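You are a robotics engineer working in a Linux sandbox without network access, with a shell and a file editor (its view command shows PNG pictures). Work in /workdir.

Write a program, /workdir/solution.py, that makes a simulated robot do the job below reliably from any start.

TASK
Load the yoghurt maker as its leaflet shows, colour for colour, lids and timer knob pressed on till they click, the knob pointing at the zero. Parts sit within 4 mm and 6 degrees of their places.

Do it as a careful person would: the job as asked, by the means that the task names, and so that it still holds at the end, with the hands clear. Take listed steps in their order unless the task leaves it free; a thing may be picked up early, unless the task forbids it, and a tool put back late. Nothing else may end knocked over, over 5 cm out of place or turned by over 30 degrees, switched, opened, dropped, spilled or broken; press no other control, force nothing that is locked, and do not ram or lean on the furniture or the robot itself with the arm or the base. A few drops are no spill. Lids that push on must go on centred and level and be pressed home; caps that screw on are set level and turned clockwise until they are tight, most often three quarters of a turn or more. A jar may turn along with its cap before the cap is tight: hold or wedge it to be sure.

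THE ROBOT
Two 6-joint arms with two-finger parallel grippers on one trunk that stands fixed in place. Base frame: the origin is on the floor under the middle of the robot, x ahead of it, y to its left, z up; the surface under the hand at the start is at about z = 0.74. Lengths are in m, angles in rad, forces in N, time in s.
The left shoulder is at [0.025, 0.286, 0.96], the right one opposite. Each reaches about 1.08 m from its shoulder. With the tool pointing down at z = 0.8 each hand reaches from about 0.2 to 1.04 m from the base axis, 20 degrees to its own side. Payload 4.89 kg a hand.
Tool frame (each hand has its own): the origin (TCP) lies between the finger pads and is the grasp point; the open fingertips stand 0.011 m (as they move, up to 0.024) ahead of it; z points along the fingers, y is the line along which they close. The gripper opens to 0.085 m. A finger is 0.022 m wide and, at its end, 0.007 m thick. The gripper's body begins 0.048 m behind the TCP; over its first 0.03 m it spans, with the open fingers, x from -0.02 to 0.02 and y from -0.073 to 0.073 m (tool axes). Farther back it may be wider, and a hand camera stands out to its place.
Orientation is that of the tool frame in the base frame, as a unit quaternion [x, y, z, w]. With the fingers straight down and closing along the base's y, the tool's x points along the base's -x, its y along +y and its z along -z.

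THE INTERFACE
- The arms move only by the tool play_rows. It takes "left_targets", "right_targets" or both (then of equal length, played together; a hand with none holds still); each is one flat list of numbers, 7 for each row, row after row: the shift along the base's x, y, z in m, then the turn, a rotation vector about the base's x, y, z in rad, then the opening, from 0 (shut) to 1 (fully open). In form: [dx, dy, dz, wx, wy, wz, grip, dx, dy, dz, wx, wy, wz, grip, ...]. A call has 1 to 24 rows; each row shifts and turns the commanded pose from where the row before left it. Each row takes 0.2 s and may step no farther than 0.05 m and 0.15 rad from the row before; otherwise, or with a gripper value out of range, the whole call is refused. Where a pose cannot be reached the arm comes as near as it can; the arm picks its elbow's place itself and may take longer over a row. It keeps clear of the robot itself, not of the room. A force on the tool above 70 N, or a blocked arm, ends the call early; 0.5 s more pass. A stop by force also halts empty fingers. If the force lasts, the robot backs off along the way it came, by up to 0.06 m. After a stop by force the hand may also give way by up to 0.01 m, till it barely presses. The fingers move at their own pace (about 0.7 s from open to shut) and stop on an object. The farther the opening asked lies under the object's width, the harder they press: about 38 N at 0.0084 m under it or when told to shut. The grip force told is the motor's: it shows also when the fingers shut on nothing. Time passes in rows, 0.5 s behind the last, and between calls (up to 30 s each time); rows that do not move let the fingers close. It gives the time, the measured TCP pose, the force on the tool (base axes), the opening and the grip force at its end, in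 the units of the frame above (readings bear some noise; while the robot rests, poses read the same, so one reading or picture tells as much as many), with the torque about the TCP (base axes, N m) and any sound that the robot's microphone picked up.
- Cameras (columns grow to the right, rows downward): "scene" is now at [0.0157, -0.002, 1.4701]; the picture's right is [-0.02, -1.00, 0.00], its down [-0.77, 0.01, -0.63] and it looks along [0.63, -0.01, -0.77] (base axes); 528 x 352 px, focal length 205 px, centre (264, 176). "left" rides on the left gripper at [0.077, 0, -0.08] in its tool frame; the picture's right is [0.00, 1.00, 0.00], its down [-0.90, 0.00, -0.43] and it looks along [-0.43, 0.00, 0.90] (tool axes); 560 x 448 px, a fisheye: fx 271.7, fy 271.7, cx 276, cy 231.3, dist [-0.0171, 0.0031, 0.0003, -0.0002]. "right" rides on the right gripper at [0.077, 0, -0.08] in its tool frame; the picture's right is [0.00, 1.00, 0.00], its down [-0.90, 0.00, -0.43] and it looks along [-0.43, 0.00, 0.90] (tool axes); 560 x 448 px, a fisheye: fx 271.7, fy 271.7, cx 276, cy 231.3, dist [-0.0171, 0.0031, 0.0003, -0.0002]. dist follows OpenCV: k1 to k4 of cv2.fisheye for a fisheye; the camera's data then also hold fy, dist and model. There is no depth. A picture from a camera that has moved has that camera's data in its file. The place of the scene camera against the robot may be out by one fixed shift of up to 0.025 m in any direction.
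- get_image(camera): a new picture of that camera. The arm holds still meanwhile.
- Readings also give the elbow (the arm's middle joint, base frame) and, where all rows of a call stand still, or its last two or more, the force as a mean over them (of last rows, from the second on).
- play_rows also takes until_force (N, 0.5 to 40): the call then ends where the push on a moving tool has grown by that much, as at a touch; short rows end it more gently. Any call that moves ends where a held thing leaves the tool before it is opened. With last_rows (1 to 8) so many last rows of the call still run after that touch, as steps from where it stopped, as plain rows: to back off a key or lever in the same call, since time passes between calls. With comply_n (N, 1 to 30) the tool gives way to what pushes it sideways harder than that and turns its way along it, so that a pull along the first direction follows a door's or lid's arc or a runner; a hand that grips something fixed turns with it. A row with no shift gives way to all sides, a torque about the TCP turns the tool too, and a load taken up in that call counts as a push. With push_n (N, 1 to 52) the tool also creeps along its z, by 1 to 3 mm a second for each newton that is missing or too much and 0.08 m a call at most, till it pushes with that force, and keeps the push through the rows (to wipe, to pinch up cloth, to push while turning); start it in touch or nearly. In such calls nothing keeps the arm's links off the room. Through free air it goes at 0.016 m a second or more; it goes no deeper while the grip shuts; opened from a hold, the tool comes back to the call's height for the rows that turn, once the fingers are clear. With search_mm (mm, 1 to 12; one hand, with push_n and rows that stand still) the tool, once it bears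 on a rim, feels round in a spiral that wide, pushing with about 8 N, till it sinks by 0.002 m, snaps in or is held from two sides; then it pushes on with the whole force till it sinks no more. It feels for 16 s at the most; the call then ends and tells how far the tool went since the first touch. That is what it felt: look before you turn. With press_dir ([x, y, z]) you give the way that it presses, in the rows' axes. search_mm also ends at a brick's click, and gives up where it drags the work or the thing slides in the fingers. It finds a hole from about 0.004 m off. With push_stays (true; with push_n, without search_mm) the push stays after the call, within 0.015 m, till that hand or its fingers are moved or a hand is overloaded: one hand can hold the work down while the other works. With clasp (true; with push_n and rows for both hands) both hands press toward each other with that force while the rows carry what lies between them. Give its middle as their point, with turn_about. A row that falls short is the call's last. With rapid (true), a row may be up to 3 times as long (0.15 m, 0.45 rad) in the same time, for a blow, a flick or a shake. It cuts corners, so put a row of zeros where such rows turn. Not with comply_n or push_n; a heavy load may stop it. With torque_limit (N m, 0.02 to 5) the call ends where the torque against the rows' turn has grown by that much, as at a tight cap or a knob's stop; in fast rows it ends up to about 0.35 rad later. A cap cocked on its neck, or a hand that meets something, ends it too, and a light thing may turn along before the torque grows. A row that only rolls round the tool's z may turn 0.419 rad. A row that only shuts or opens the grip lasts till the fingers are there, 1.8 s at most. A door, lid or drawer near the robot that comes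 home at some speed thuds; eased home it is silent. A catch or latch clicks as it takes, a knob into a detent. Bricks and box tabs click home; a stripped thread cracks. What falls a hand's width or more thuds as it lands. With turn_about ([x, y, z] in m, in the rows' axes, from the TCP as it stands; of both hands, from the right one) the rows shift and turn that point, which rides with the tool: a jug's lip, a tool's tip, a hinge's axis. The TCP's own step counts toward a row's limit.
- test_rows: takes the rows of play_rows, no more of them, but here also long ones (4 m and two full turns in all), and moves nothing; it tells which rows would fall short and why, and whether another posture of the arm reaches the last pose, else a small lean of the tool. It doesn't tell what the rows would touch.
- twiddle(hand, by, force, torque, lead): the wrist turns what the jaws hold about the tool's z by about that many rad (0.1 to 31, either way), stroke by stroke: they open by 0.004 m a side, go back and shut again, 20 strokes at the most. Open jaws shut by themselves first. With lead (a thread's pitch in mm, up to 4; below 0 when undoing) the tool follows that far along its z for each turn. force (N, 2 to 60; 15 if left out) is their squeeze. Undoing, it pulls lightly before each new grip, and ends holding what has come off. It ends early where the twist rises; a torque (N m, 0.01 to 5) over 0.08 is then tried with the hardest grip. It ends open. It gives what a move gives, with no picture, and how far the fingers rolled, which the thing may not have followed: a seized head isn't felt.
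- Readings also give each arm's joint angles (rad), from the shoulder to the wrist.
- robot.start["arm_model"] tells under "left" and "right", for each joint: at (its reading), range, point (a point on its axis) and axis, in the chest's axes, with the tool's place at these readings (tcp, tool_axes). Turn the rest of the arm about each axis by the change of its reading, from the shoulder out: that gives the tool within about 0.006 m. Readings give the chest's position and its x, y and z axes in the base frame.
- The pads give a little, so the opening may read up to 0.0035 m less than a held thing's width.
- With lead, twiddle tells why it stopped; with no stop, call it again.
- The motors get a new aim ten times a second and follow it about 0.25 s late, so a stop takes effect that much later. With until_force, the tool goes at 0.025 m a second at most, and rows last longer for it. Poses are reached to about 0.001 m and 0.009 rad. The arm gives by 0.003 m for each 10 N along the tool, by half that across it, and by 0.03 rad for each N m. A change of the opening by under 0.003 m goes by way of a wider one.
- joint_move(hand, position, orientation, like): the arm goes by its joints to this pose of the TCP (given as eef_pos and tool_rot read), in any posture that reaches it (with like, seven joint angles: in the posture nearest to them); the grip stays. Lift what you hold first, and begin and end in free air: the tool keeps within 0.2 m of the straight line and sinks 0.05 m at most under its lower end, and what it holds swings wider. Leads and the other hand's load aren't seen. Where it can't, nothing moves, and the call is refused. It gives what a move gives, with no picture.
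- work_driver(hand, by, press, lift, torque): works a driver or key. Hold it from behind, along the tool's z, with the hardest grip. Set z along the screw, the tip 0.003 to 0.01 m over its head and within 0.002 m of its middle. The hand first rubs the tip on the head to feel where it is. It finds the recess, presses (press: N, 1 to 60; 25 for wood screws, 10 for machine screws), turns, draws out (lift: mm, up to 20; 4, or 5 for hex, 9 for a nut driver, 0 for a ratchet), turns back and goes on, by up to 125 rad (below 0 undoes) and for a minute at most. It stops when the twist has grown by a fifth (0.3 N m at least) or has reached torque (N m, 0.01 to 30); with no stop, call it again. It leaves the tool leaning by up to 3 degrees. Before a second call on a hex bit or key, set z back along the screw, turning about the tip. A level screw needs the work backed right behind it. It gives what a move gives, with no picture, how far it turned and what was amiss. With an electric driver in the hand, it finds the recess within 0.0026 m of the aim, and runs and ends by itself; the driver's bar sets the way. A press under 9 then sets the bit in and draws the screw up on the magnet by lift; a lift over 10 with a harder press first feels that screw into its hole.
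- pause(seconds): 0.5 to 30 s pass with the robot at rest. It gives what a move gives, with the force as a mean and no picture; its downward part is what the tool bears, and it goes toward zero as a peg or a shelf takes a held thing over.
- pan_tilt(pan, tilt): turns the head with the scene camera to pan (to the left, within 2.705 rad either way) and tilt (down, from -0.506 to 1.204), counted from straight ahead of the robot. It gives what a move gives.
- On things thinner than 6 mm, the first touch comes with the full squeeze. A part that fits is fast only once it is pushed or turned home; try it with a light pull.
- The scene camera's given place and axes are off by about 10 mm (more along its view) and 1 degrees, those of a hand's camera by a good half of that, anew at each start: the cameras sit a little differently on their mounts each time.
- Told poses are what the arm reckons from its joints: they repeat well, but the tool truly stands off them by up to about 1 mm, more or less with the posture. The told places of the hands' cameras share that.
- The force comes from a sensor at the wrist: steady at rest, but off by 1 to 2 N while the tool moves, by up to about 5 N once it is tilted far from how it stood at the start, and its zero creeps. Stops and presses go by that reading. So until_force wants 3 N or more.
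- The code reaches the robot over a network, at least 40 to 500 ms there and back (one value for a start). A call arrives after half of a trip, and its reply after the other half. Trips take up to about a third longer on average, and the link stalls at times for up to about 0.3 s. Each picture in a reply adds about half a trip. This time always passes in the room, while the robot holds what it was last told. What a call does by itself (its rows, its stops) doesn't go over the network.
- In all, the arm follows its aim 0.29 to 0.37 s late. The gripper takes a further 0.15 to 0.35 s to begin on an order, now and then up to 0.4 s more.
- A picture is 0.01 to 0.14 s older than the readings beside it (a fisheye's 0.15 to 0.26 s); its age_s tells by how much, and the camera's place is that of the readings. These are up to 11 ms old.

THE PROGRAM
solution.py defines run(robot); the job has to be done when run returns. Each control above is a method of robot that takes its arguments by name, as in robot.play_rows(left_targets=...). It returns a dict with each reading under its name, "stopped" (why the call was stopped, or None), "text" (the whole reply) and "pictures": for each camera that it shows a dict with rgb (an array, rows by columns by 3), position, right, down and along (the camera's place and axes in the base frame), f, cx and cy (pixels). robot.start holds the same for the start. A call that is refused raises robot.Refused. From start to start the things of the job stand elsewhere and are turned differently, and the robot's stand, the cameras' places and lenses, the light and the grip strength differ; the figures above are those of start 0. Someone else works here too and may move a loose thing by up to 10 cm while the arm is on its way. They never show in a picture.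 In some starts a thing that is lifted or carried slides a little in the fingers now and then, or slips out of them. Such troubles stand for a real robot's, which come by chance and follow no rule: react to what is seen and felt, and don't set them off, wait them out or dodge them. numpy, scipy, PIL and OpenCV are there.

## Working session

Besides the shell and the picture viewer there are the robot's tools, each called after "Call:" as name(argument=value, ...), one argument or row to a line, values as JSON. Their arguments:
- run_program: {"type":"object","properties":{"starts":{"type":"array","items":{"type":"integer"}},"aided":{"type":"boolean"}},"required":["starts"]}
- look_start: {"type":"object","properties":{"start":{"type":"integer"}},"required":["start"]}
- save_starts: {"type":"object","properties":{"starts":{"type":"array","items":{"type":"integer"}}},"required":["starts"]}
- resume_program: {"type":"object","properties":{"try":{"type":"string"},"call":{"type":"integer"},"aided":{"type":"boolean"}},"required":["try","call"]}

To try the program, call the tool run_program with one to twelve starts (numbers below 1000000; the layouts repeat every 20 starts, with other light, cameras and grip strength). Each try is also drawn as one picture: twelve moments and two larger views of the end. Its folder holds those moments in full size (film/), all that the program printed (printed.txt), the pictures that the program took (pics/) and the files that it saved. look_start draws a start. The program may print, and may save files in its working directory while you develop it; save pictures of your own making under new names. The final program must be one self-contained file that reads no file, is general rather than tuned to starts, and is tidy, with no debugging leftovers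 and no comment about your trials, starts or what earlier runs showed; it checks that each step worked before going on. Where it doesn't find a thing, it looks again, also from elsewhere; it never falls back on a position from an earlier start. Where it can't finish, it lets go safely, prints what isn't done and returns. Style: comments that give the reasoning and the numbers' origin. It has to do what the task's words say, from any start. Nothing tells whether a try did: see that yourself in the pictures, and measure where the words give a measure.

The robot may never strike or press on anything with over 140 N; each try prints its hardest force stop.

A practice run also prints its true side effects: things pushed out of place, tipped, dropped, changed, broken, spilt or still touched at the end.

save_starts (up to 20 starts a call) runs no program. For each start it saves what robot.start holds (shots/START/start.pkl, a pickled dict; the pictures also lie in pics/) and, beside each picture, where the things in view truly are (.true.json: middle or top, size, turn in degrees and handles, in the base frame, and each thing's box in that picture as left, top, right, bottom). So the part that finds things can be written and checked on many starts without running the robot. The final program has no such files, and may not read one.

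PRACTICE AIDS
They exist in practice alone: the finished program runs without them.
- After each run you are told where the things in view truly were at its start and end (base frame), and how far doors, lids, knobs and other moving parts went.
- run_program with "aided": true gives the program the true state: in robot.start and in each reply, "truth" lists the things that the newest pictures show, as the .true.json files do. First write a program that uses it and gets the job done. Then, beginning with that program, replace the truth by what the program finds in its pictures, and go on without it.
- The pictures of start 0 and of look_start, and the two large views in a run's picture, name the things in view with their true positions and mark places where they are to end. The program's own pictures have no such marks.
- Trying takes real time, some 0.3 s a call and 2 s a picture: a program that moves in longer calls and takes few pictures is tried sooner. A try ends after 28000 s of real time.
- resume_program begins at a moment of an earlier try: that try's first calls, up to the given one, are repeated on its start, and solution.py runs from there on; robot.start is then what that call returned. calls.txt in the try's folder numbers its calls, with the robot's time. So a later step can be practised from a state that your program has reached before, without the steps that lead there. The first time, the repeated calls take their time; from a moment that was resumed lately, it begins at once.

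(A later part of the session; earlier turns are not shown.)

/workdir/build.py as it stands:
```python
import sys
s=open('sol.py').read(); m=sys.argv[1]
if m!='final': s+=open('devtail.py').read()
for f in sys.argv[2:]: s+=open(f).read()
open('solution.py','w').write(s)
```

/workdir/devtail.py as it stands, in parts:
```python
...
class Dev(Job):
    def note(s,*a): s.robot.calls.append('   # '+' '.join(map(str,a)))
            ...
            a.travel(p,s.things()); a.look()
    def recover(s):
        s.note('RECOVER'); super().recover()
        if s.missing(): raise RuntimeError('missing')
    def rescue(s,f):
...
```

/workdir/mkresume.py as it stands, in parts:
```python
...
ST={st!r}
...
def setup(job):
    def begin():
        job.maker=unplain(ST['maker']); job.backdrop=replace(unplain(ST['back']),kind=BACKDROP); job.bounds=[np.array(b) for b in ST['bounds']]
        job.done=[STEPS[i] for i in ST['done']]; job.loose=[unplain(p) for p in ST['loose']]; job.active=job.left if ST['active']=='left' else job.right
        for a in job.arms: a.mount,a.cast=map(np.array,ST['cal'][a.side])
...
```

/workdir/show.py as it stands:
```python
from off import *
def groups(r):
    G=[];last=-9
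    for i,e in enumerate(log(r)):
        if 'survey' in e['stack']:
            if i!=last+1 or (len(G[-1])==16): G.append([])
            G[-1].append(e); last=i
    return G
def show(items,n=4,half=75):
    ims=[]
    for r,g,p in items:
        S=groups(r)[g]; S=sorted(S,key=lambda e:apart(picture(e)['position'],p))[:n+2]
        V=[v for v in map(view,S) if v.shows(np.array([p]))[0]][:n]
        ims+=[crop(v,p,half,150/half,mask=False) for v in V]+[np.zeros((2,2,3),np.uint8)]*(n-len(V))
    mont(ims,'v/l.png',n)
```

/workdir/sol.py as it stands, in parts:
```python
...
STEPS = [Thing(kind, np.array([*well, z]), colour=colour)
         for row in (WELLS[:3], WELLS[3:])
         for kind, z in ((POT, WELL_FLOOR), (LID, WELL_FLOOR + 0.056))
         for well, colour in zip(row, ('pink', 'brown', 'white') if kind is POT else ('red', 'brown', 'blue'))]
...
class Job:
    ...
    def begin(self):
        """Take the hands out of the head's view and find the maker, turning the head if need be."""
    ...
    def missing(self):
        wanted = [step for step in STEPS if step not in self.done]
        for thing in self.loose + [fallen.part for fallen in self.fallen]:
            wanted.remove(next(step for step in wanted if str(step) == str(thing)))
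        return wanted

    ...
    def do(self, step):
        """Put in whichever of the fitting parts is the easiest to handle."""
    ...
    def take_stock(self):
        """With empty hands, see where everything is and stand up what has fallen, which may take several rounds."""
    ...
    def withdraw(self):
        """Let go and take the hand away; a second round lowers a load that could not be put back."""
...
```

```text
+ weight = np.where(steepest == inner, np.minimum(peak / 4, 1), 0)
## best
- def best(matches):
- if not matches:
- raise Trouble('the maker is not in sight')
- return max(matches, key=lambda match: match[0])[1]
## Arm.__init__
- self.load, self.clicked = (None, False)
+ self.load = None
+ self.clicked = False
## Arm.pose
- return self.unwound(Pose(np.array(self.reading('eef_pos')), yaw, np.arctan2(z @ spin(yaw)[:, 0], -z[2])))
+ lean = np.arctan2(z @ spin(yaw)[:, 0], -z[2])
+ return self.unwound(Pose(np.array(self.reading('eef_pos')), yaw, lean))
## Arm.heading
- x, y, _ = pose.at - 0.242 * pose.axes[:, 2] - self.base
- return np.arctan2(y, x) + self.sign * np.arcsin(min(1, 0.134 / np.hypot(x, y)))
+ x, y, _ = pose.at - HAND * pose.axes[:, 2] - self.base
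+ return np.arctan2(y, x) + self.sign * np.arcsin(min(1, OFFSET / np.hypot(x, y)))
## Arm.posture
- wrist = pose.at - 0.242 * z
- bend = wrist - 0.1 * link
+ wrist = pose.at - HAND * z
+ bend = wrist - WRIST_LINK * link
- forearm = bend + self.sign * 0.134 * side
+ forearm = bend + self.sign * OFFSET * side
- reach = min(0.817 - span, span - 0.2, 0.2 * (0.58 - fold), 0.2 * (0.88 + fold))
+ reach = min(SPAN - span, span - 0.2, 0.2 * (0.58 - fold), 0.2 * (0.88 + fold))
## Arm.rows
- axes = Rotation.from_matrix([Rotation.from_quat(self.reading('tool_rot')).as_matrix(), *(p.axes for p in poses)])
+ now = Rotation.from_quat(self.reading('tool_rot')).as_matrix()
+ axes = Rotation.from_matrix([now, *(pose.axes for pose in poses)])
## Arm.follow
+ return None
## STEPS 
- STEPS = [Thing(kind, np.array([*well, z]), colour=colour) for row in (WELLS[:3], WELLS[3:]) for kind, z in ((POT, WELL_FLOOR), (LID, WELL_FLOOR + 0.056)) for well, colour in zip(row, kind.tints)]
+ STEPS = [Thing(kind, np.array([*well, z]), colour=colour) for row in (WELLS[:3], WELLS[3:]) for kind, z in ((POT, WELL_FLOOR), (LID, WELL_FLOOR + 0.056)) for well, colour in zip(row, ('pink', 'brown', 'white') if kind is POT else 
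## Job.__init__
- self.arms = self.left, self.right = (Arm(robot, 'left'), Arm(robot, 'right'))
+ self.arms = (Arm(robot, 'left'), Arm(robot, 'right'))
- self.maker = self.backdrop = self.bounds = self.origin = None
- self.loose, self.fallen, self.done = ([], [], [])
+ self.maker = self.backdrop = None
+ self.bounds = None
+ self.origin = None
+ self.loose, self.fallen, self.done, self.faults = ([], [], [], [])
## Job.look_from
- pose = Pose(self.maker.point(x, y, height - 0.08) + 0.077 * spin(yaw)[:, 0], yaw)
+ pose = Pose(self.maker.point(x, y, height - CAMERA_ABOVE) + CAMERA_AHEAD * spin(yaw)[:, 0], yaw)
## Job.begin
- arm.move(arm.pose.at_height(1.1), arm.rest)
+ arm.move(arm.pose.at_height(arm.rest.at[2]), arm.rest)
- print(f'Looking again: {trouble}')
+ print(f'Looking again: {trouble}.')
- raise Trouble('the maker is not in sight')
+ raise Trouble('the maker cannot be found')
## Job.measure_maker
- self.maker = best([match for view in overviews for match in search([view], MAKER, [0.6, 0, TABLE], 0.35, np.radians(np.arange(0, 360, 4)), 0.004)])
+ self.maker = best_maker([match for view in overviews for match in search([view], MAKER, [0.6, 0, TABLE], 0.35, np.radians(np.arange(0, 360, 4)), 0.004)])
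- self.maker = best(search(views, MAKER, self.maker.at, 0.08, around(self.maker.yaw, 8, 2)))
+ self.maker = best_maker(search(views, MAKER, self.maker.at, 0.08, around(self.maker.yaw, 8, 2)))
## Job.recognise
- rough = best(search(views, MAKER, self.maker.at, 0.12, around(self.maker.yaw, 30, 2), least=0.2))
+ rough = best_maker(search(views, MAKER, self.maker.at, 0.12, around(self.maker.yaw, 30, 2), least=0.2))
- face = np.vstack([ring(radius, kind.outline[0, 2], count=12)[:, :3] for radius in (0.005, 0.01, 0.015)])
- tints = [tint(views, thing.at + face, [t for t in self.things() + found if t is not thing]) for thing in found]
- costs = [[np.sum((seen - kind.tints[colour]) ** 2) for colour in wanted] for seen in tints]
- found = [replace(found[i], colour=wanted[j]) for i, j in zip(*linear_sum_assignment(costs))]
+ found = self.coloured(views, found, wanted)
## Job.strain
- return 4 * np.sum(np.maximum(1 - room / 0.015, 0) ** 2) + 3 * max(1 - reach / 0.025, 0) ** 2 + 0.1 * (ROLL - roll) + max(0.75 - roll / 0.3, 0) + 2 * abs(pose.lean) + 0.3 * (arm is not self.active)
+ return 4 * np.sum(np.maximum(1 - room / 0.015, 0) ** 2) + 3 * max(1 - reach / 0.025, 0) ** 2 + 2 * abs(pose.lean) + 0.1 * (ROLL - roll) + max(0.75 - roll / 0.3, 0) + 0.3 * (arm is not self.active)
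## Job.direct_plan
- turn = target.yaw - thing.yaw
- for arm in self.arms:
- for lean in LEANS[:5] if thing.kind is HOOD else (0.0,):
- yaws = thing.yaw + np.array([0, np.pi]) if thing.kind is HOOD else YAWS
- ends = yaws + turn if thing.kind in (KNOB, HOOD) else yaws
- take = np.array([self.effort(arm, thing, yaw, lean, things, ROOMY) for yaw in yaws])
- put = np.array([self.effort(arm, target, yaw, lean, things, TIGHT) + 8 * apart(target.at - 0.077 * spin(yaw)[:, 0], self.maker.at) for yaw in ends])
- i, j = ((take + put).argmin(),) * 2 if thing.kind in (KNOB, HOOD) else (take.argmin(), put.argmin())
- plans.append((take[i] + put[j], arm, yaws[i], ends[j], lean))
+ keyed = thing.kind in (KNOB, HOOD)
+ yaws = thing.yaw + np.array([0, np.pi]) if thing.kind is HOOD else YAWS
+ ends = yaws + (target.yaw - thing.yaw) if keyed else yaws
+ for arm, lean in product(self.arms, LEANS[:5] if thing.kind is HOOD else (0.0,)):
+ take = np.array([self.effort(arm, thing, yaw, lean, things, ROOMY) for yaw in yaws])
+ put = np.array([self.effort(arm, target, yaw, lean, things, TIGHT) + 8 * apart(target.at - CAMERA_AHEAD * spin(yaw)[:, 0], self.maker.at) for yaw in ends])
+ i, j = ((take + put).argmin(),) * 2 if keyed else (take.argmin(), put.argmin())
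+ plans.append((take[i] + put[j], arm, yaws[i], ends[j], lean))
## Job.shift
- turns = (0.0,) if thing.kind is HOOD else np.radians(np.arange(-60, 61, 10))
+ turns = (0.0,) if thing.kind is HOOD else around(0, 60, 10)
## Job.pick
- arm.move(pose, stride=0.01, until_force=6)
+ arm.move(pose, stride=0.01, until_force=BUMP)
- self.close_on(arm, replace(seen, at=seen.at + across * ((arm.pose.at - seen.at) @ across)), thing.kind.width, 0.003)
+ centred = replace(seen, at=seen.at + across * ((arm.pose.at - seen.at) @ across))
+ self.close_on(arm, centred, thing.kind.width, 0.003)
## Job.check_maker
- roughs = [rough for _, rough in search([view], MAKER, self.maker.at, 0.016, around(self.maker.yaw, 4, 1), least=0.1)]
- maker, share = max((fit([view], rough, 'xyr', self.things()[2:]) for rough in [self.maker, *roughs[:1]]), key=lambda item: item[1])
+ matches = search([view], MAKER, self.maker.at, 0.016, around(self.maker.yaw, 4, 1), least=0.1)
+ roughs = [self.maker, *(rough for _, rough in matches[:1])]
+ maker, share = max((fit([view], rough, 'xyr', self.things()[2:]) for rough in roughs), key=lambda item: item[1])
## Job.set_down
- arm.follow([pose.raised(-0.006)], stride=0.003, until_force=4)
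+ arm.follow([pose.raised(-0.006)], stride=0.003, until_force=LANDING)
## Job.insert
- arm.clicked = False
- arm.follow([pose.raised(min(ENTRY[kind], 0.022) + 0.004)], stride=0.01, until_force=6)
- arm.follow([pose.raised(-0.005)], stride=0.003, until_force=5)
- if kind in (POT, HOOD) and arm.pose.at[2] - pose.at[2] > 0.004:
- arm.play([np.zeros(6)] * 2, push_n=10, search_mm=6, press_dir=[0, 0, -1])
- for force in (10, 18) if kind in (LID, KNOB) else ():
- if not arm.clicked:
- arm.play([np.zeros(6)] * 5, push_n=force)
- if arm.pose.at[2] - pose.at[2] > 0.015 or (kind in (LID, KNOB) and (not arm.clicked)):
- raise Trouble(f'the {step} did not go home')
+ self.seat(arm, step, pose)
+ if kind is KNOB:
+ error = abs(wrap(red_bar(arm.look(), target)[0] - target.yaw))
+ if error > KNOB_TOLERANCE:
+ self.faults.append(f'the knob points {np.degrees(error):.0f} degrees off the zero')
## Job.rescue
- arm.move(take, stride=0.01, until_force=6)
+ arm.move(take, stride=0.01, until_force=BUMP)
- arm.follow([put.raised(-min(0.025, arm.headroom(put)))], stride=0.003, until_force=4)
+ arm.follow([put.raised(-min(0.025, arm.headroom(put)))], stride=0.003, until_force=LANDING)
## Job.do
- options = [thing for thing in self.loose if (thing.kind, thing.colour) == (step.kind, step.colour)]
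+ options = [thing for thing in self.loose if str(thing) == str(step)]
- raise Trouble(f'no {step} is in sight')
+ raise Trouble(f'no {step} stands ready')
## Job.let_go
- arm.follow([arm.pose.at_height(TABLE + 0.02)], stride=0.005, until_force=4)
+ arm.follow([arm.pose.at_height(TABLE + 0.02)], stride=0.005, until_force=LANDING)
## Job.recover
- def recover(self):
- self.let_go()
- self.survey()
- for _ in range(3):
- if self.fallen:
- self.rescue(self.fallen[0])
- self.survey()
## Job.work
- self.begin()
- self.survey()
- for step in STEPS:
- for attempt in range(5):
- try:
- if attempt:
- self.recover()
- self.do(step)
- break
- except Trouble as trouble:
- print(f'{step}: {trouble}')
- else:
- break
- self.let_go()
- self.use(None)
+ try:
+ self.begin()
+ for step in STEPS:
+ self.persist(step)
+ except Trouble as trouble:
+ self.faults += [str(trouble), 'still out: ' + ', '.join((str(s) for s in STEPS if s not in self.done))]
+ self.withdraw()
+ print(f"Not done: {'; '.join(self.faults)}." if self.faults else 'The yoghurt maker is loaded.')
## best_maker
+ def best_maker(matches):
+ if not matches:
+ raise Trouble('the maker is not in sight')
+ return max(matches, key=lambda match: match[0])[1]
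## HAND, WRIST_LINK, OFFSET, SPAN 
+ HAND, WRIST_LINK, OFFSET, SPAN = (0.242, 0.1, 0.134, 0.817)
## CAMERA_AHEAD, CAMERA_ABOVE 
+ CAMERA_AHEAD, CAMERA_ABOVE = (0.077, 0.08)
## KNOB_TOLERANCE 
+ KNOB_TOLERANCE = np.radians(6)
## ATTEMPTS 
+ ATTEMPTS = 5
## BUMP, LANDING, SEATING 
+ BUMP, LANDING, SEATING = (6, 4, 5)
## Job.coloured
+ def coloured(self, views, found, colours):
+ kind = found[0].kind
+ face = np.vstack([ring(radius, kind.outline[0, 2], count=12)[:, :3] for radius in (0.005, 0.01, 0.015)])
+ tints = [tint(views, thing.at + face, [t for t in self.things() + found if t is not thing]) for thing in found]
+ costs = [[np.sum((seen - kind.tints[colour]) ** 2) for colour in colours] for seen in tints]
+ return [replace(found[i], colour=colours[j]) for i, j in zip(*linear_sum_assignment(costs))]
## Job.seat
+ def seat(self, arm, step, pose):
+ arm.clicked = False
+ arm.follow([pose.raised(min(ENTRY[step.kind], TRAY - WELL_FLOOR) + 0.004)], stride=0.01, until_force=BUMP)
+ arm.follow([pose.raised(-0.005)], stride=0.003, until_force=SEATING)
+ clicks = step.kind in (LID, KNOB)
+ if not clicks and arm.pose.at[2] - pose.at[2] > 0.004:
+ arm.play([np.zeros(6)] * 2, push_n=10, search_mm=6, press_dir=[0, 0, -1])
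+ for force in (10, 18):
+ if clicks and (not arm.clicked):
+ arm.play([np.zeros(6)] * 5, push_n=force)
+ if arm.pose.at[2] - pose.at[2] > 0.015 or (clicks and (not arm.clicked)):
+ raise Trouble(f'the {step} did not go home')
## Job.take_stock
+ def take_stock(self):
+ self.let_go()
+ self.survey()
+ for _ in range(3):
+ if self.fallen:
+ self.rescue(self.fallen[0])
+ self.survey()
## Job.persist
+ def persist(self, step):
+ for attempt in range(ATTEMPTS):
+ try:
+ if attempt or not self.done:
+ self.take_stock()
+ return self.do(step)
+ except Trouble as trouble:
+ print(f'Trouble on the way to putting in the {step}: {trouble}.')
+ raise Trouble(f'the {step} could not be put in')
## Job.withdraw
+ def withdraw(self):
+ for _ in range(2):
+ try:
+ if self.active:
+ self.let_go()
+ return self.use(None)
+ except Trouble as trouble:
+ print(f'Trouble in withdrawing: {trouble}.')
+ self.faults.append(f'the {self.active.side} hand is still over the table')
```

```bash
cd /workdir; python3 - <<'E'
s=open('devtail.py').read()
s=s.replace("""    def recover(s):
        s.note('RECOVER'); super().recover()
        if s.missing(): raise RuntimeError('missing')""","""    def take_stock(s):
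        s.note('RECOVER'); super().take_stock()""")
open('devtail.py','w').write(s)
s=open('mkresume.py').read()
s=s.replace("job.active=job.left if ST['active']=='left' else job.right","job.active=job.arms[ST['active']!='left']")
open('mkresume.py','w').write(s)
E
python3 build.py final; python3 -c "import solution"; ls runs/026_start39; head -5 runs/026_start39/calls.txt | cut -c1-200
```

```text
calls.txt
film
film.png
log.pkl
pics
printed.txt
solution.py
trace.txt
1 3.6 s play_rows
2 7.1 s play_rows
3 8.3 s pan_tilt
4 8.6 s get_image
5 12.1 s test_rows
```

Call:
run_program(
  starts=[100,101,102,103],
)

```text
start 100: the program ran to its end; ended at 716 s after 404 calls; force stops 0; side effects: none; picture: runs/027_start100/film.png
truly, at the start (base frame, m): pink yoghurt pot middle [0.357, 0.005, 0.773], turned 143.0 degrees; brown yoghurt pot middle [0.423, -0.043, 0.773], turned -8.0 degrees; white yoghurt pot middle [0.411, 0.093, 0.773], turned -43.0 degrees; pink yoghurt pot middle [0.621, 0.136, 0.773], turned 67.0 degrees; brown yoghurt pot middle [0.689, 0.213, 0.773], turned 54.0 degrees; white yoghurt pot middle [0.51, 0.088, 0.773], turned 42.0 degrees; clear hood middle [0.793, 0.046, 0.79], turned 133.0 degrees; red pot lid middle [0.852, -0.133, 0.747], turned -34.0 degrees; brown pot lid middle [0.825, -0.311, 0.747], turned 44.0 degrees; blue pot lid middle [0.696, -0.313, 0.747], turned 33.0 degrees; red pot lid middle [0.846, -0.41, 0.747], turned -180.0 degrees; brown pot lid middle [0.784, -0.214, 0.747], turned 141.0 degrees; blue pot lid middle [0.924, -0.189, 0.747], turned 80.0 degrees; timer knob middle [1.024, -0.056, 0.749], turned -150.0 degrees; yoghurt maker middle [0.636, -0.1, 0.761], turned -45.0 degrees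; yoghurt maker leaflet middle [0.921, 0.221, 0.873], turned -45.0 degrees
truly, at the end (base frame, m): pink yoghurt pot middle [0.578, -0.055, 0.793], turned -73.0 degrees; brown yoghurt pot middle [0.68, -0.055, 0.793], turned 27.0 degrees; white yoghurt pot middle [0.731, -0.106, 0.793], turned -98.0 degrees; pink yoghurt pot middle [0.63, -0.004, 0.793], turned -168.0 degrees; brown yoghurt pot middle [0.629, -0.105, 0.793], turned -76.0 degrees; white yoghurt pot middle [0.682, -0.157, 0.793], turned -83.0 degrees; clear hood middle [0.655, -0.08, 0.81], turned 135.0 degrees; red pot lid middle [0.578, -0.055, 0.823], turned -169.0 degrees; brown pot lid middle [0.629, -0.105, 0.823], turned -46.0 degrees; blue pot lid middle [0.731, -0.106, 0.823], turned 14.0 degrees; red pot lid middle [0.63, -0.004, 0.823], turned -60.0 degrees; brown pot lid middle [0.68, -0.055, 0.823], turned 136.0 degrees; blue pot lid middle [0.682, -0.157, 0.823], turned -15.0 degrees; timer knob middle [0.613, -0.2, 0.78], turned -44.0 degrees
truly, parts that move: pizza box lid flap turns from 90 (shut) to 0 (open) degrees: 0 at the start, 0 to 0 on the way, 0 at the end; pizza box left lid wing turns from 90 (shut) to 0 (open) degrees: 0 at the start, 0 to 0 on the way, 0 at the end; pizza box right lid wing turns from 90 (shut) to 0 (open) degrees: 0 at the start, 0 to 0 on the way, 0 at the end
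Trouble on the way to putting in the white pot: the white pot is not where it should be.
The yoghurt maker is loaded.

start 101: the program ran to its end; ended at 1112 s after 562 calls; force stops 0; side effects: none; picture: runs/027_start101/film.png
truly, at the start (base frame, m): pink yoghurt pot middle [0.395, 0.238, 0.773], turned -44.0 degrees; brown yoghurt pot middle [0.424, 0.088, 0.773], turned 152.0 degrees; white yoghurt pot middle [0.527, 0.312, 0.773], turned 157.0 degrees; pink yoghurt pot middle [0.665, 0.344, 0.773], turned -42.0 degrees; brown yoghurt pot middle [0.566, 0.236, 0.773], turned 120.0 degrees; white yoghurt pot middle [0.478, 0.185, 0.773], turned 38.0 degrees; clear hood middle [0.794, 0.202, 0.79], turned -50.0 degrees; red pot lid middle [0.846, -0.016, 0.747], turned -144.0 degrees; brown pot lid middle [0.906, -0.087, 0.747], turned -35.0 degrees; blue pot lid middle [0.72, -0.195, 0.747], turned -148.0 degrees; red pot lid middle [0.86, -0.177, 0.747], turned 119.0 degrees; brown pot lid middle [0.792, -0.089, 0.747], turned 134.0 degrees; blue pot lid middle [1.041, -0.067, 0.747], turned -162.0 degrees; timer knob middle [0.903, 0.075, 0.749], turned 22.0 degrees; yoghurt maker middle [0.636, 0.042, 0.761], turned -45.0 degrees; yoghurt maker leaflet middle [0.951, 0.357, 0.873], turned -45.0 degrees
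truly, at the end (base frame, m): pink yoghurt pot middle [0.571, 0.088, 0.793], turned 84.0 degrees; brown yoghurt pot middle [0.624, 0.039, 0.793], turned 42.0 degrees; white yoghurt pot middle [0.726, 0.043, 0.793], turned 136.0 degrees; pink yoghurt pot middle [0.62, 0.141, 0.793], turned -135.0 degrees; brown yoghurt pot middle [0.673, 0.092, 0.793], turned 130.0 degrees; white yoghurt pot middle [0.677, -0.01, 0.793], turned -98.0 degrees; clear hood middle [0.649, 0.064, 0.81], turned -43.0 degrees; red pot lid middle [0.62, 0.141, 0.823], turned -54.0 degrees; brown pot lid middle [0.624, 0.039, 0.823], turned -135.0 degrees; blue pot lid middle [0.726, 0.043, 0.823], turned -173.0 degrees; red pot lid middle [0.571, 0.088, 0.823], turned -66.0 degrees; brown pot lid middle [0.673, 0.092, 0.823], turned 119.0 degrees; blue pot lid middle [0.677, -0.01, 0.823], turned 103.0 degrees; timer knob middle [0.612, -0.056, 0.78], turned -43.0 degrees
truly, parts that move: pizza box lid flap turns from 90 (shut) to 0 (open) degrees: 0 at the start, 0 to 0 on the way, 0 at the end; pizza box left lid wing turns from 90 (shut) to 0 (open) degrees: 0 at the start, 0 to 0 on the way, 0 at the end; pizza box lid turns from 90 (shut) to 0 (open) degrees: 0 at the start, 0 to 0 on the way, 0 at the end; pizza box right lid wing turns from 90 (shut) to 0 (open) degrees: 0 at the start, 0 to 0 on the way, 0 at the end
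Trouble on the way to putting in the pink pot: the pink pot is not where it should be.
Trouble on the way to putting in the pink pot: the pink pot is not where it should be.
The yoghurt maker is loaded.

start 102: the program ran to its end; ended at 801 s after 433 calls; force stops 0; side effects: none; picture: runs/027_start102/film.png
truly, at the start (base frame, m): pink yoghurt pot middle [0.342, 0.025, 0.773], turned 133.0 degrees; brown yoghurt pot middle [0.379, -0.062, 0.773], turned 78.0 degrees; white yoghurt pot middle [0.441, 0.107, 0.773], turned 157.0 degrees; pink yoghurt pot middle [0.523, 0.18, 0.773], turned -124.0 degrees; brown yoghurt pot middle [0.654, 0.258, 0.773], turned 128.0 degrees; white yoghurt pot middle [0.464, -0.004, 0.773], turned 164.0 degrees; clear hood middle [0.768, 0.085, 0.79], turned -53.0 degrees; red pot lid middle [0.931, -0.134, 0.747], turned 130.0 degrees; brown pot lid middle [0.847, -0.345, 0.747], turned -171.0 degrees; blue pot lid middle [0.718, -0.32, 0.747], turned 13.0 degrees; red pot lid middle [0.785, -0.407, 0.747], turned 126.0 degrees; brown pot lid middle [0.833, -0.207, 0.747], turned -170.0 degrees; blue pot lid middle [0.976, -0.237, 0.747], turned -157.0 degrees; timer knob middle [0.861, -0.069, 0.749], turned 2.0 degrees; yoghurt maker middle [0.636, -0.1, 0.761], turned -45.0 degrees; yoghurt maker leaflet middle [0.951, 0.215, 0.873], turned -45.0 degrees
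truly, at the end (base frame, m): pink yoghurt pot middle [0.63, -0.004, 0.793], turned -78.0 degrees; brown yoghurt pot middle [0.68, -0.055, 0.793], turned 119.0 degrees; white yoghurt pot middle [0.731, -0.106, 0.793], turned 162.0 degrees; pink yoghurt pot middle [0.578, -0.055, 0.793], turned 20.0 degrees; brown yoghurt pot middle [0.629, -0.106, 0.793], turned 38.0 degrees; white yoghurt pot middle [0.68, -0.157, 0.793], turned 108.0 degrees; clear hood middle [0.655, -0.08, 0.81], turned -45.0 degrees; red pot lid middle [0.578, -0.055, 0.823], turned -53.0 degrees; brown pot lid middle [0.68, -0.055, 0.823], turned -171.0 degrees; blue pot lid middle [0.731, -0.106, 0.823], turned -2.0 degrees; red pot lid middle [0.63, -0.004, 0.823], turned -115.0 degrees; brown pot lid middle [0.629, -0.106, 0.823], turned 96.0 degrees; blue pot lid middle [0.68, -0.157, 0.823], turned 108.0 degrees; timer knob middle [0.613, -0.2, 0.78], turned -45.0 degrees
truly, parts that move: pizza box lid flap turns from 90 (shut) to 0 (open) degrees: 0 at the start, 0 to 0 on the way, 0 at the end; pizza box left lid wing turns from 90 (shut) to 0 (open) degrees: 0 at the start, 0 to 0 on the way, 0 at the end; pizza box right lid wing turns from 90 (shut) to 0 (open) degrees: 0 at the start, 0 to 0 on the way, 0 at the end; pizza box lid turns from 90 (shut) to 0 (open) degrees: 0 at the start, 0 to 0 on the way, 0 at the end
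Trouble on the way to putting in the red lid: the right hand was stopped: stopped in row 11 (right hand): the held thing left the tool; the commanded pose is now the measured one.
The yoghurt maker is loaded.

start 103: the program ran to its end; ended at 808 s after 455 calls; force stops 0; side effects: none; picture: runs/027_start103/film.png
truly, at the start (base frame, m): pink yoghurt pot middle [0.349, 0.163, 0.773], turned 154.0 degrees; brown yoghurt pot middle [0.4, 0.086, 0.773], turned -89.0 degrees; white yoghurt pot middle [0.476, 0.257, 0.773], turned 140.0 degrees; pink yoghurt pot middle [0.54, 0.329, 0.773], turned -120.0 degrees; brown yoghurt pot middle [0.611, 0.256, 0.773], turned -28.0 degrees; white yoghurt pot middle [0.508, 0.154, 0.773], turned 138.0 degrees; clear hood middle [0.769, 0.156, 0.79], turned 142.0 degrees; red pot lid middle [0.848, -0.012, 0.747], turned -52.0 degrees; brown pot lid middle [0.842, -0.202, 0.747], turned -164.0 degrees; blue pot lid middle [0.633, -0.201, 0.747], turned 138.0 degrees; red pot lid middle [0.789, -0.278, 0.747], turned -126.0 degrees; brown pot lid middle [0.695, -0.16, 0.747], turned 130.0 degrees; blue pot lid middle [0.879, -0.106, 0.747], turned -107.0 degrees; timer knob middle [0.915, 0.029, 0.749], turned 69.0 degrees; yoghurt maker middle [0.6, 0.006, 0.761], turned -45.0 degrees
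truly, at the end (base frame, m): pink yoghurt pot middle [0.543, 0.051, 0.793], turned -72.0 degrees; brown yoghurt pot middle [0.593, -0.001, 0.793], turned 137.0 degrees; white yoghurt pot middle [0.696, -0.001, 0.793], turned 69.0 degrees; pink yoghurt pot middle [0.593, 0.101, 0.793], turned -15.0 degrees; brown yoghurt pot middle [0.645, 0.05, 0.793], turned -31.0 degrees; white yoghurt pot middle [0.645, -0.051, 0.793], turned 80.0 degrees; clear hood middle [0.62, 0.025, 0.81], turned 135.0 degrees; red pot lid middle [0.543, 0.051, 0.823], turned 152.0 degrees; brown pot lid middle [0.645, 0.05, 0.823], turned -169.0 degrees; blue pot lid middle [0.645, -0.051, 0.823], turned 63.0 degrees; red pot lid middle [0.593, 0.101, 0.823], turned -16.0 degrees; brown pot lid middle [0.593, -0.001, 0.823], turned 31.0 degrees; blue pot lid middle [0.696, -0.001, 0.823], turned -138.0 degrees; timer knob middle [0.578, -0.094, 0.78], turned -45.0 degrees
truly, parts that move: pizza box lid flap turns from 90 (shut) to 0 (open) degrees: 0 at the start, 0 to 0 on the way, 0 at the end; pizza box left lid wing turns from 90 (shut) to 0 (open) degrees: 0 at the start, 0 to 0 on the way, 0 at the end; pizza box right lid wing turns from 90 (shut) to 0 (open) degrees: 0 at the start, 0 to 0 on the way, 0 at the end; pizza box lid turns from 90 (shut) to 0 (open) degrees: 0 at the start, 0 to 0 on the way, 0 at the end
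Trouble on the way to putting in the white pot: the left hand was stopped: stopped in row 9 (left hand): the held thing left the tool; the commanded pose is now the measured one.
Trouble on the way to putting in the white pot: the right hand was stopped: stopped in row 11 (right hand): the held thing left the tool; the commanded pose is now the measured one.
The yoghurt maker is loaded.
```

View /workdir/runs/027_start101/film.png

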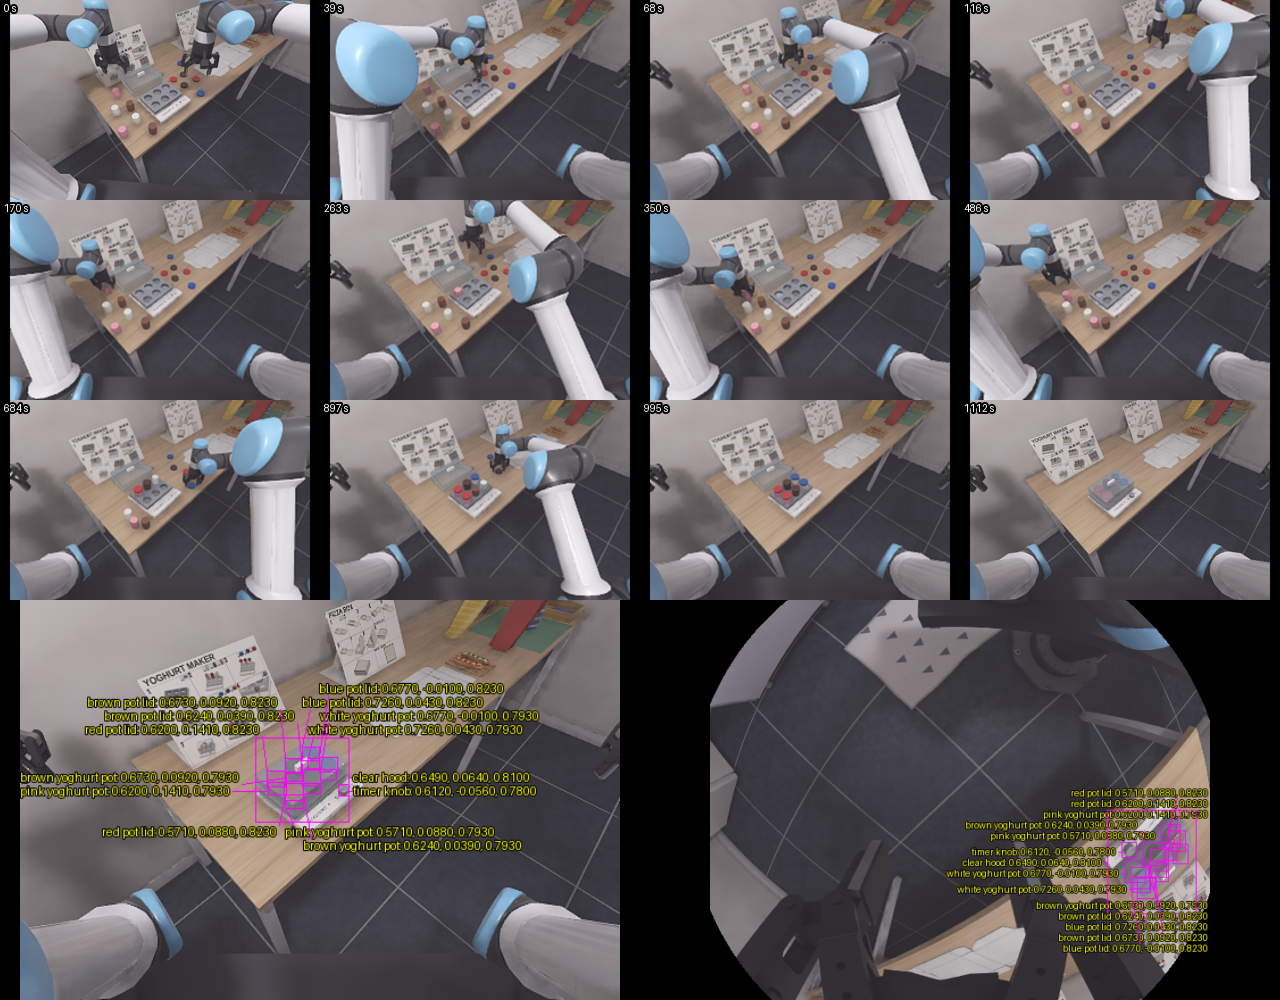

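```bash
cd /workdir; ls runs/027_start101/pics | head -12; ls runs/027_start101/pics/*.png | wc -l; ls runs/027_start101/pics/*.png | sed 's/.*\///;s/.png//' | sort -n | tr '\n' ' '; cat runs/027_start101/pics/$(ls runs/027_start101/pics | grep json | sed -n 30p)
```

```text
000_left.json
000_left.png
000_right.json
000_right.png
000_scene.json
000_scene.png
005_scene.json
005_scene.png
010_left.json
010_left.png
014_left.json
014_left.png
120
000_left 000_right 000_scene 005_scene 010_left 014_left 017_left 021_left 025_left 028_left 032_left 041_right 045_right 048_right 052_right 056_right 059_right 065_right 073_right 077_right 080_right 084_right 094_left 097_left 101_left 104_left 109_left 113_left 120_left 128_left 136_left 139_left 142_left 146_left 155_right 158_right 161_right 165_right 169_right 172_right 176_right 179_right 188_left 191_left 194_left 197_left 213_left 216_left 219_left 223_left 231_right 235_right 238_right 241_right 246_right 250_right 257_right 261_right 264_right 267_right 276_left 279_left 282_left 285_left 290_left 293_left 298_left 306_left 310_left 313_left 318_left 325_left 329_left 332_left 338_left 344_left 353_right 356_right 361_right 372_right 375_right 380_right 389_right 393_right 398_right 407_right 410_right 416_right 422_right 427_right 430_right 437_right 443_right 447_right 450_right 456_right 463_right 467_right 470_right 476_right 488_right 491_right 502_right 506_right 511_right 521_right 524_right 537_right 540_right 545_right 559_left 562_left 574_left 577_left 583_left 590_left 594_left 597_left 602_left 608_left {"position": [0.6413, 0.0737, 0.9657], "right": [-0.9378, -0.3472, 0.002], "down": [-0.3124, 0.8464, 0.4314], "along": [-0.1514, 0.4038, -0.9022], "f": 271.7, "cx": 276.0, "cy": 231.3, "fy": 271.7, "dist":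 [-0.0171, 0.0031, 0.0003, -0.0002], "model": "fisheye", "age_s": 0.235}
```

```bash
cd /workdir; cat > pm.py <<'E'
import sys,glob,cv2,numpy as np
d=sys.argv[1]; ims=[]
for n in sys.argv[2:]:
    f=glob.glob(f'runs/{d}/pics/{int(n):03d}_*.png')[0]; im=cv2.imread(f); cv2.putText(im,n,(5,20),0,0.7,(0,255,255),2); ims.append(cv2.resize(im,(560,448)))
while len(ims)%3: ims.append(np.zeros_like(ims[0]))
cv2.imwrite('v/l.png',np.vstack([np.hstack(ims[i:i+3]) for i in range(0,len(ims),3)]))
E
python3 pm.py 027_start101 109 113 120 128 246 250 290 293 298; sed -n 95,125p runs/027_start101/calls.txt | cut -c1-100 | tr '\n' ';'
```

```text
95 174.5 s test_rows;96 180.3 s play_rows;97 182.2 s play_rows;98 182.4 s get_image;99 184.0 s play_rows;100 186.3 s play_rows;101 188.1 s play_rows;102 205.2 s play_rows;103 207.6 s play_rows;104 209.5 s play_rows;105 209.7 s get_image;106 211.4 s play_rows;107 212.7 s play_rows;108 214.4 s play_rows;109 214.7 s test_rows;110 220.3 s play_rows;111 221.7 s play_rows;112 221.9 s get_image;113 222.2 s test_rows;114 225.7 s play_rows;115 225.9 s get_image;116 226.3 s test_rows;117 229.7 s play_rows;118 229.9 s get_image;119 230.2 s test_rows;120 233.7 s play_rows;121 234.0 s get_image;122 235.2 s play_rows;123 235.4 s test_rows;124 241.1 s play_rows;125 243.4 s play_rows;
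```

View /workdir/v/l.png

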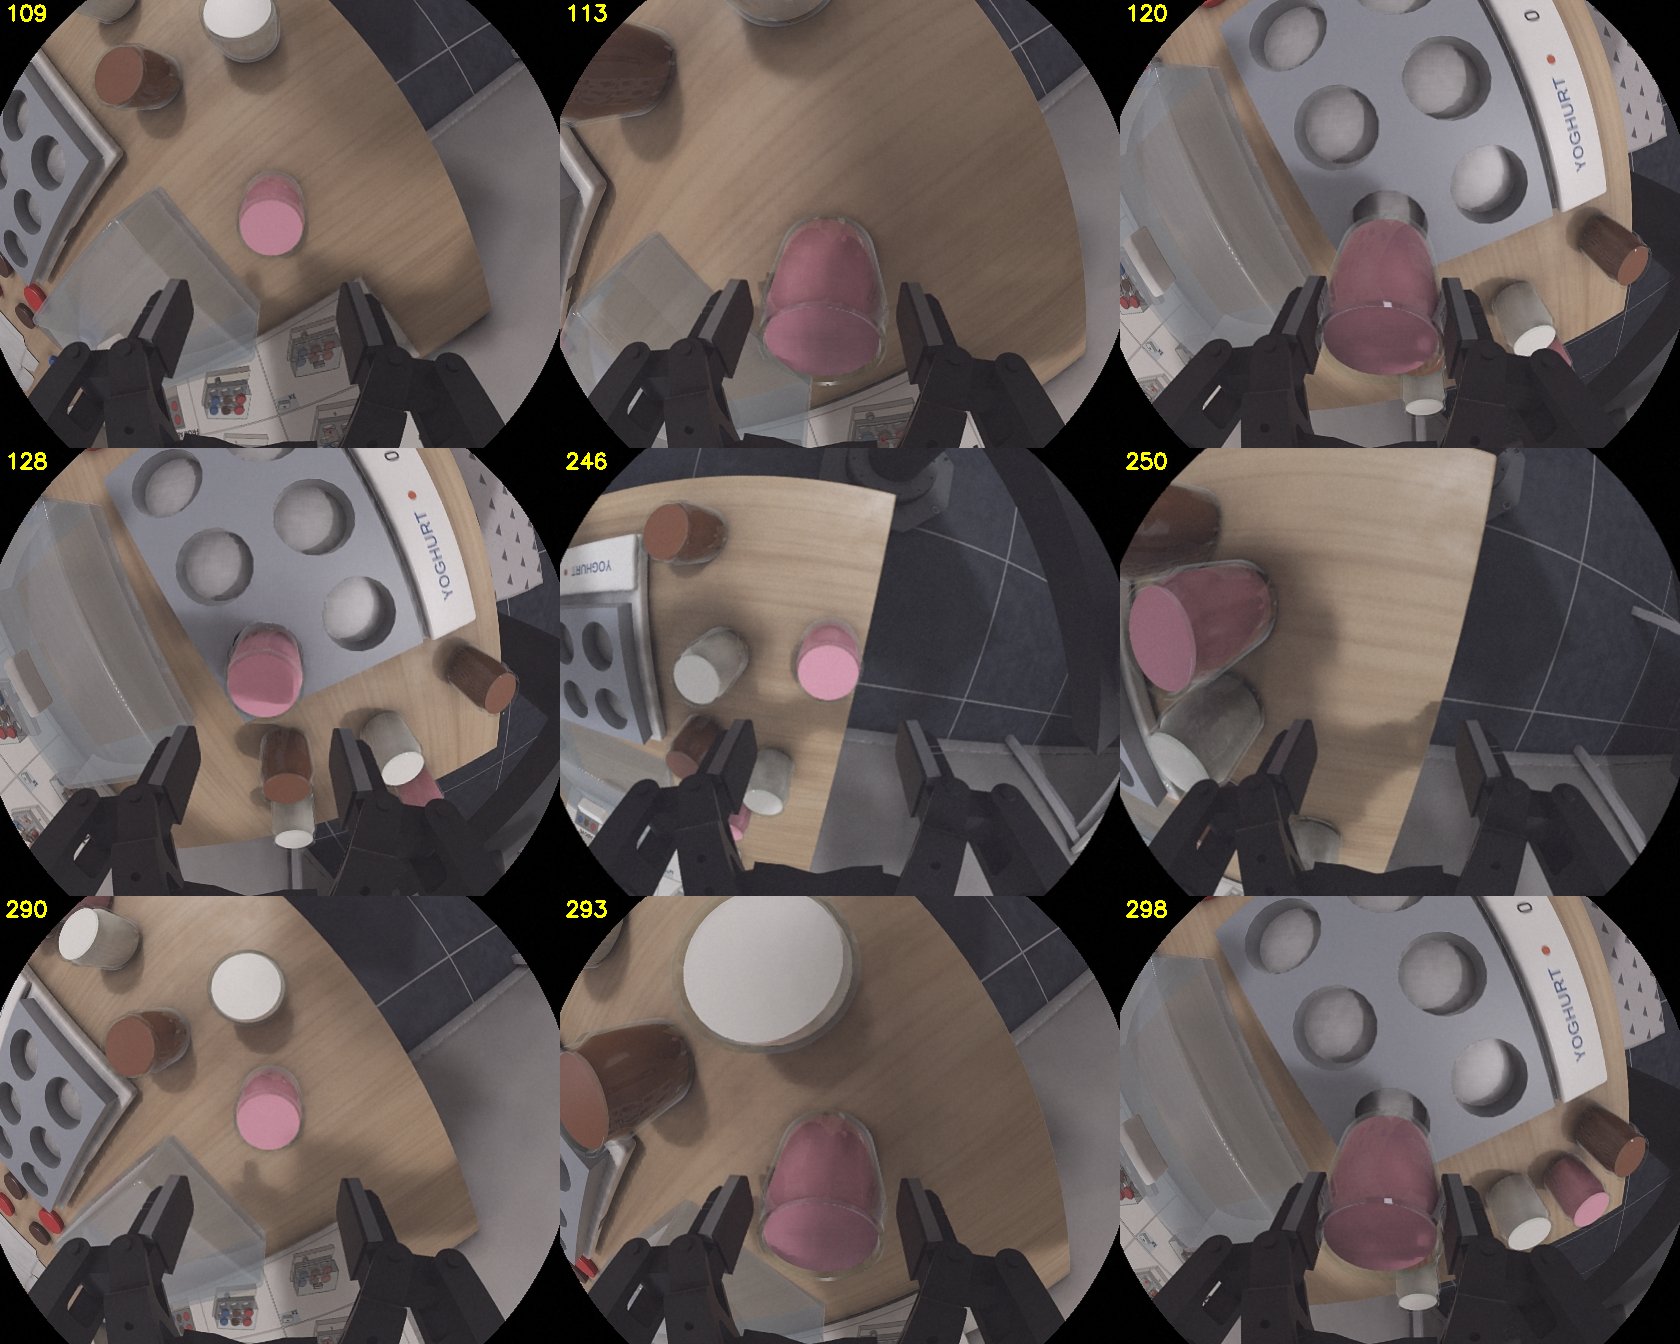

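```bash
cd /workdir; cat > stop.py <<'E'

def setup(job):
    def work():
        job.begin(); job.take_stock()
        try: job.do(STEPS[0])
        except Trouble as e: print(e)
        job.withdraw()
    job.work=work
E
python3 build.py log stop.py
```

```text
(no output)
```

Call:
run_program(
  starts=[101],
  aided=true,
)

```text
start 101: the program ran to its end; ended at 204 s after 109 calls; force stops 0; side effects: none; picture: runs/028_start101/film.png
truly, at the start (base frame, m): pink yoghurt pot middle [0.395, 0.238, 0.773], turned -44.0 degrees; brown yoghurt pot middle [0.424, 0.088, 0.773], turned 152.0 degrees; white yoghurt pot middle [0.527, 0.312, 0.773], turned 157.0 degrees; pink yoghurt pot middle [0.665, 0.344, 0.773], turned -42.0 degrees; brown yoghurt pot middle [0.566, 0.236, 0.773], turned 120.0 degrees; white yoghurt pot middle [0.478, 0.185, 0.773], turned 38.0 degrees; clear hood middle [0.794, 0.202, 0.79], turned -50.0 degrees; red pot lid middle [0.846, -0.016, 0.747], turned -144.0 degrees; brown pot lid middle [0.906, -0.087, 0.747], turned -35.0 degrees; blue pot lid middle [0.72, -0.195, 0.747], turned -148.0 degrees; red pot lid middle [0.86, -0.177, 0.747], turned 119.0 degrees; brown pot lid middle [0.792, -0.089, 0.747], turned 134.0 degrees; blue pot lid middle [1.041, -0.067, 0.747], turned -162.0 degrees; timer knob middle [0.903, 0.075, 0.749], turned 22.0 degrees; yoghurt maker middle [0.636, 0.042, 0.761], turned -45.0 degrees; yoghurt maker leaflet middle [0.951, 0.357, 0.873], turned -45.0 degrees
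truly, at the end (base frame, m): pink yoghurt pot middle [0.395, 0.238, 0.773], turned -44.0 degrees; brown yoghurt pot middle [0.424, 0.088, 0.773], turned 152.0 degrees; white yoghurt pot middle [0.527, 0.312, 0.773], turned 157.0 degrees; pink yoghurt pot middle [0.63, 0.136, 0.793], turned 63.0 degrees; brown yoghurt pot middle [0.566, 0.236, 0.773], turned 120.0 degrees; white yoghurt pot middle [0.478, 0.185, 0.773], turned 38.0 degrees; clear hood middle [0.794, 0.202, 0.79], turned -50.0 degrees; red pot lid middle [0.846, -0.016, 0.747], turned -144.0 degrees; brown pot lid middle [0.906, -0.087, 0.747], turned -35.0 degrees; blue pot lid middle [0.72, -0.195, 0.747], turned -148.0 degrees; red pot lid middle [0.86, -0.177, 0.747], turned 119.0 degrees; brown pot lid middle [0.792, -0.089, 0.747], turned 134.0 degrees; blue pot lid middle [1.041, -0.067, 0.747], turned -162.0 degrees; timer knob middle [0.903, 0.075, 0.749], turned 22.0 degrees
truly, parts that move: pizza box lid flap turns from 90 (shut) to 0 (open) degrees: 0 at the start, 0 to 0 on the way, 0 at the end; pizza box left lid wing turns from 90 (shut) to 0 (open) degrees: 0 at the start, 0 to 0 on the way, 0 at the end
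done 1 calls 109 pics 27 fails 0 wall 143 cpu 10
```

```bash
cd /workdir; python3 build.py final; sed -n '/===== 0/,$p' runs/028_start101/trace.txt | cut -c1-330
```

```text
   # ===== 0 pink pot
86 t=159 l grip/pick/do rows=1 [] pos=[0.7656, 0.1192, 0.9702] F=[0.2, 0.2, -0.3] gap=0.0644 0.0 q=[ 0.2  1.1  1.8  1.6 -0.6]  
88 t=163 l travel/pick/do rows=16 [] pos=[0.6651, 0.344, 0.8901] F=[1.0, -0.4, -0.7] gap=0.0644 0.0 q=[-0.1  1.7  2.2  1.6 -0. ]  
   # refind pink pot prior-true [0.5 0.2 0. ] est-true [0.5 0.2 0. ] tilt 0 share 0.89
90 t=165 l pick/do/do rows=2 [] pos=[0.665, 0.3439, 0.8901] F=[0.7, 0.0, -0.8] gap=0.0644 0.1 q=[-0.1  1.8  2.2  1.6 -0. ]  
91 t=170 l pick/do/do rows=11 [('until_force', 6)] pos=[0.6643, 0.344, 0.7928] F=[0.7, -0.7, -0.3] gap=0.0644 0.1 q=[-0.1  1.8  2.4  1.6 -0. ]  
   # refind pink pot prior-true [0.5 0.2 0. ] est-true [0.4 0.5 0. ] tilt 0 share 0.83
93 t=172 l grip/close_on/pick rows=1 [] pos=[0.6644, 0.3441, 0.793] F=[0.8, -0.3, -0.2] gap=0.0499 36.9 q=[-0.1  1.8  2.4  1.6 -0. ]  
94 t=174 l pick/do/do rows=3 [] pos=[0.664, 0.3441, 0.8078] F=[0.9, -0.6, -2.5] gap=0.0499 36.4 q=[-0.1  1.8  2.3  1.6 -0. ]  
96 t=180 l travel/insert/do rows=24 [] pos=[0.6164, 0.1807, 0.8692] F=[0.9, -0.7, -1.8] gap=0.0499 36.6 q=[0.2 1.8 2.2 1.6 2.1]  
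97 t=182 l travel/insert/do rows=5 [] pos=[0.6288, 0.1362, 0.87] F=[0.7, 0.1, -2.1] gap=0.0499 36.4 q=[0.2 1.7 2.2 1.6 2.2]  
   # refind pink pot prior-true [-0.5  1.2  0. ] est-true [ 0.1  0.7 -0.7] tilt 0 share 0.79
   # maker change [0.4 0.4 0. ] 0.0deg est-true [0.1 0.  0. ] -0.0deg
99 t=184 l insert/do/do rows=2 [] pos=[0.6296, 0.1361, 0.8699] F=[0.6, -0.3, -2.2] gap=0.0499 37.3 q=[0.2 1.7 2.2 1.6 2.2]  
100 t=186 l seat/insert/do rows=4 [('until_force', 6)] pos=[0.63, 0.1361, 0.8403] F=[0.9, -0.4, -2.5] gap=0.0499 36.3 q=[0.3 1.7 2.2 1.6 2.2]  
101 t=189 l seat/insert/do rows=12 [('until_force', 5)] pos=[0.6303, 0.1358, 0.8134] F=[-0.2, 0.1, 0.1] gap=0.0499 37.0 q=[0.2 1.7 2.3 1.6 2.2] stopped in row 12 (left hand): the force on the tool changed by as much as was asked; the commanded pose now lies on the row's line, as far along as the tool got 
102 t=191 l grip/release/insert rows=1 [] pos=[0.6303, 0.1358, 0.8134] F=[0.2, 0.2, -1.2] gap=0.0581 0.1 q=[0.2 1.7 2.3 1.6 2.2]  
103 t=193 l release/insert/do rows=5 [] pos=[0.6299, 0.1361, 0.8893] F=[0.7, -0.1, -1.1] gap=0.0581 0.1 q=[0.2 1.7 2.1 1.6 2.2]  
   # refind pink pot prior-true [-0.2  1.5  0. ] est-true [0.4 0.3 0. ] tilt 0 share 0.64
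105 t=195 l grip/let_go/withdraw rows=1 [] pos=[0.6299, 0.1361, 0.8892] F=[1.0, -0.4, -0.9] gap=0.0659 0.0 q=[0.2 1.7 2.1 1.6 2.2]  
106 t=196 l let_go/withdraw/_run_code rows=2 [] pos=[0.6299, 0.1361, 0.8902] F=[0.8, 0.2, -1.5] gap=0.0659 0.1 q=[0.2 1.7 2.1 1.6 2.2]  
108 t=202 l travel/use/withdraw rows=24 [] pos=[0.3995, 0.4718, 1.0831] F=[0.9, -0.2, -1.0] gap=0.0659 0.0 q=[-0.6  2.1  1.6  1.6 -0.4]  
109 t=204 l travel/use/withdraw rows=4 [] pos=[0.3797, 0.5012, 1.0998] F=[0.0, -0.5, -0.5] gap=0.0659 0.1 q=[-0.7  2.   1.6  1.6 -0.7]  
```

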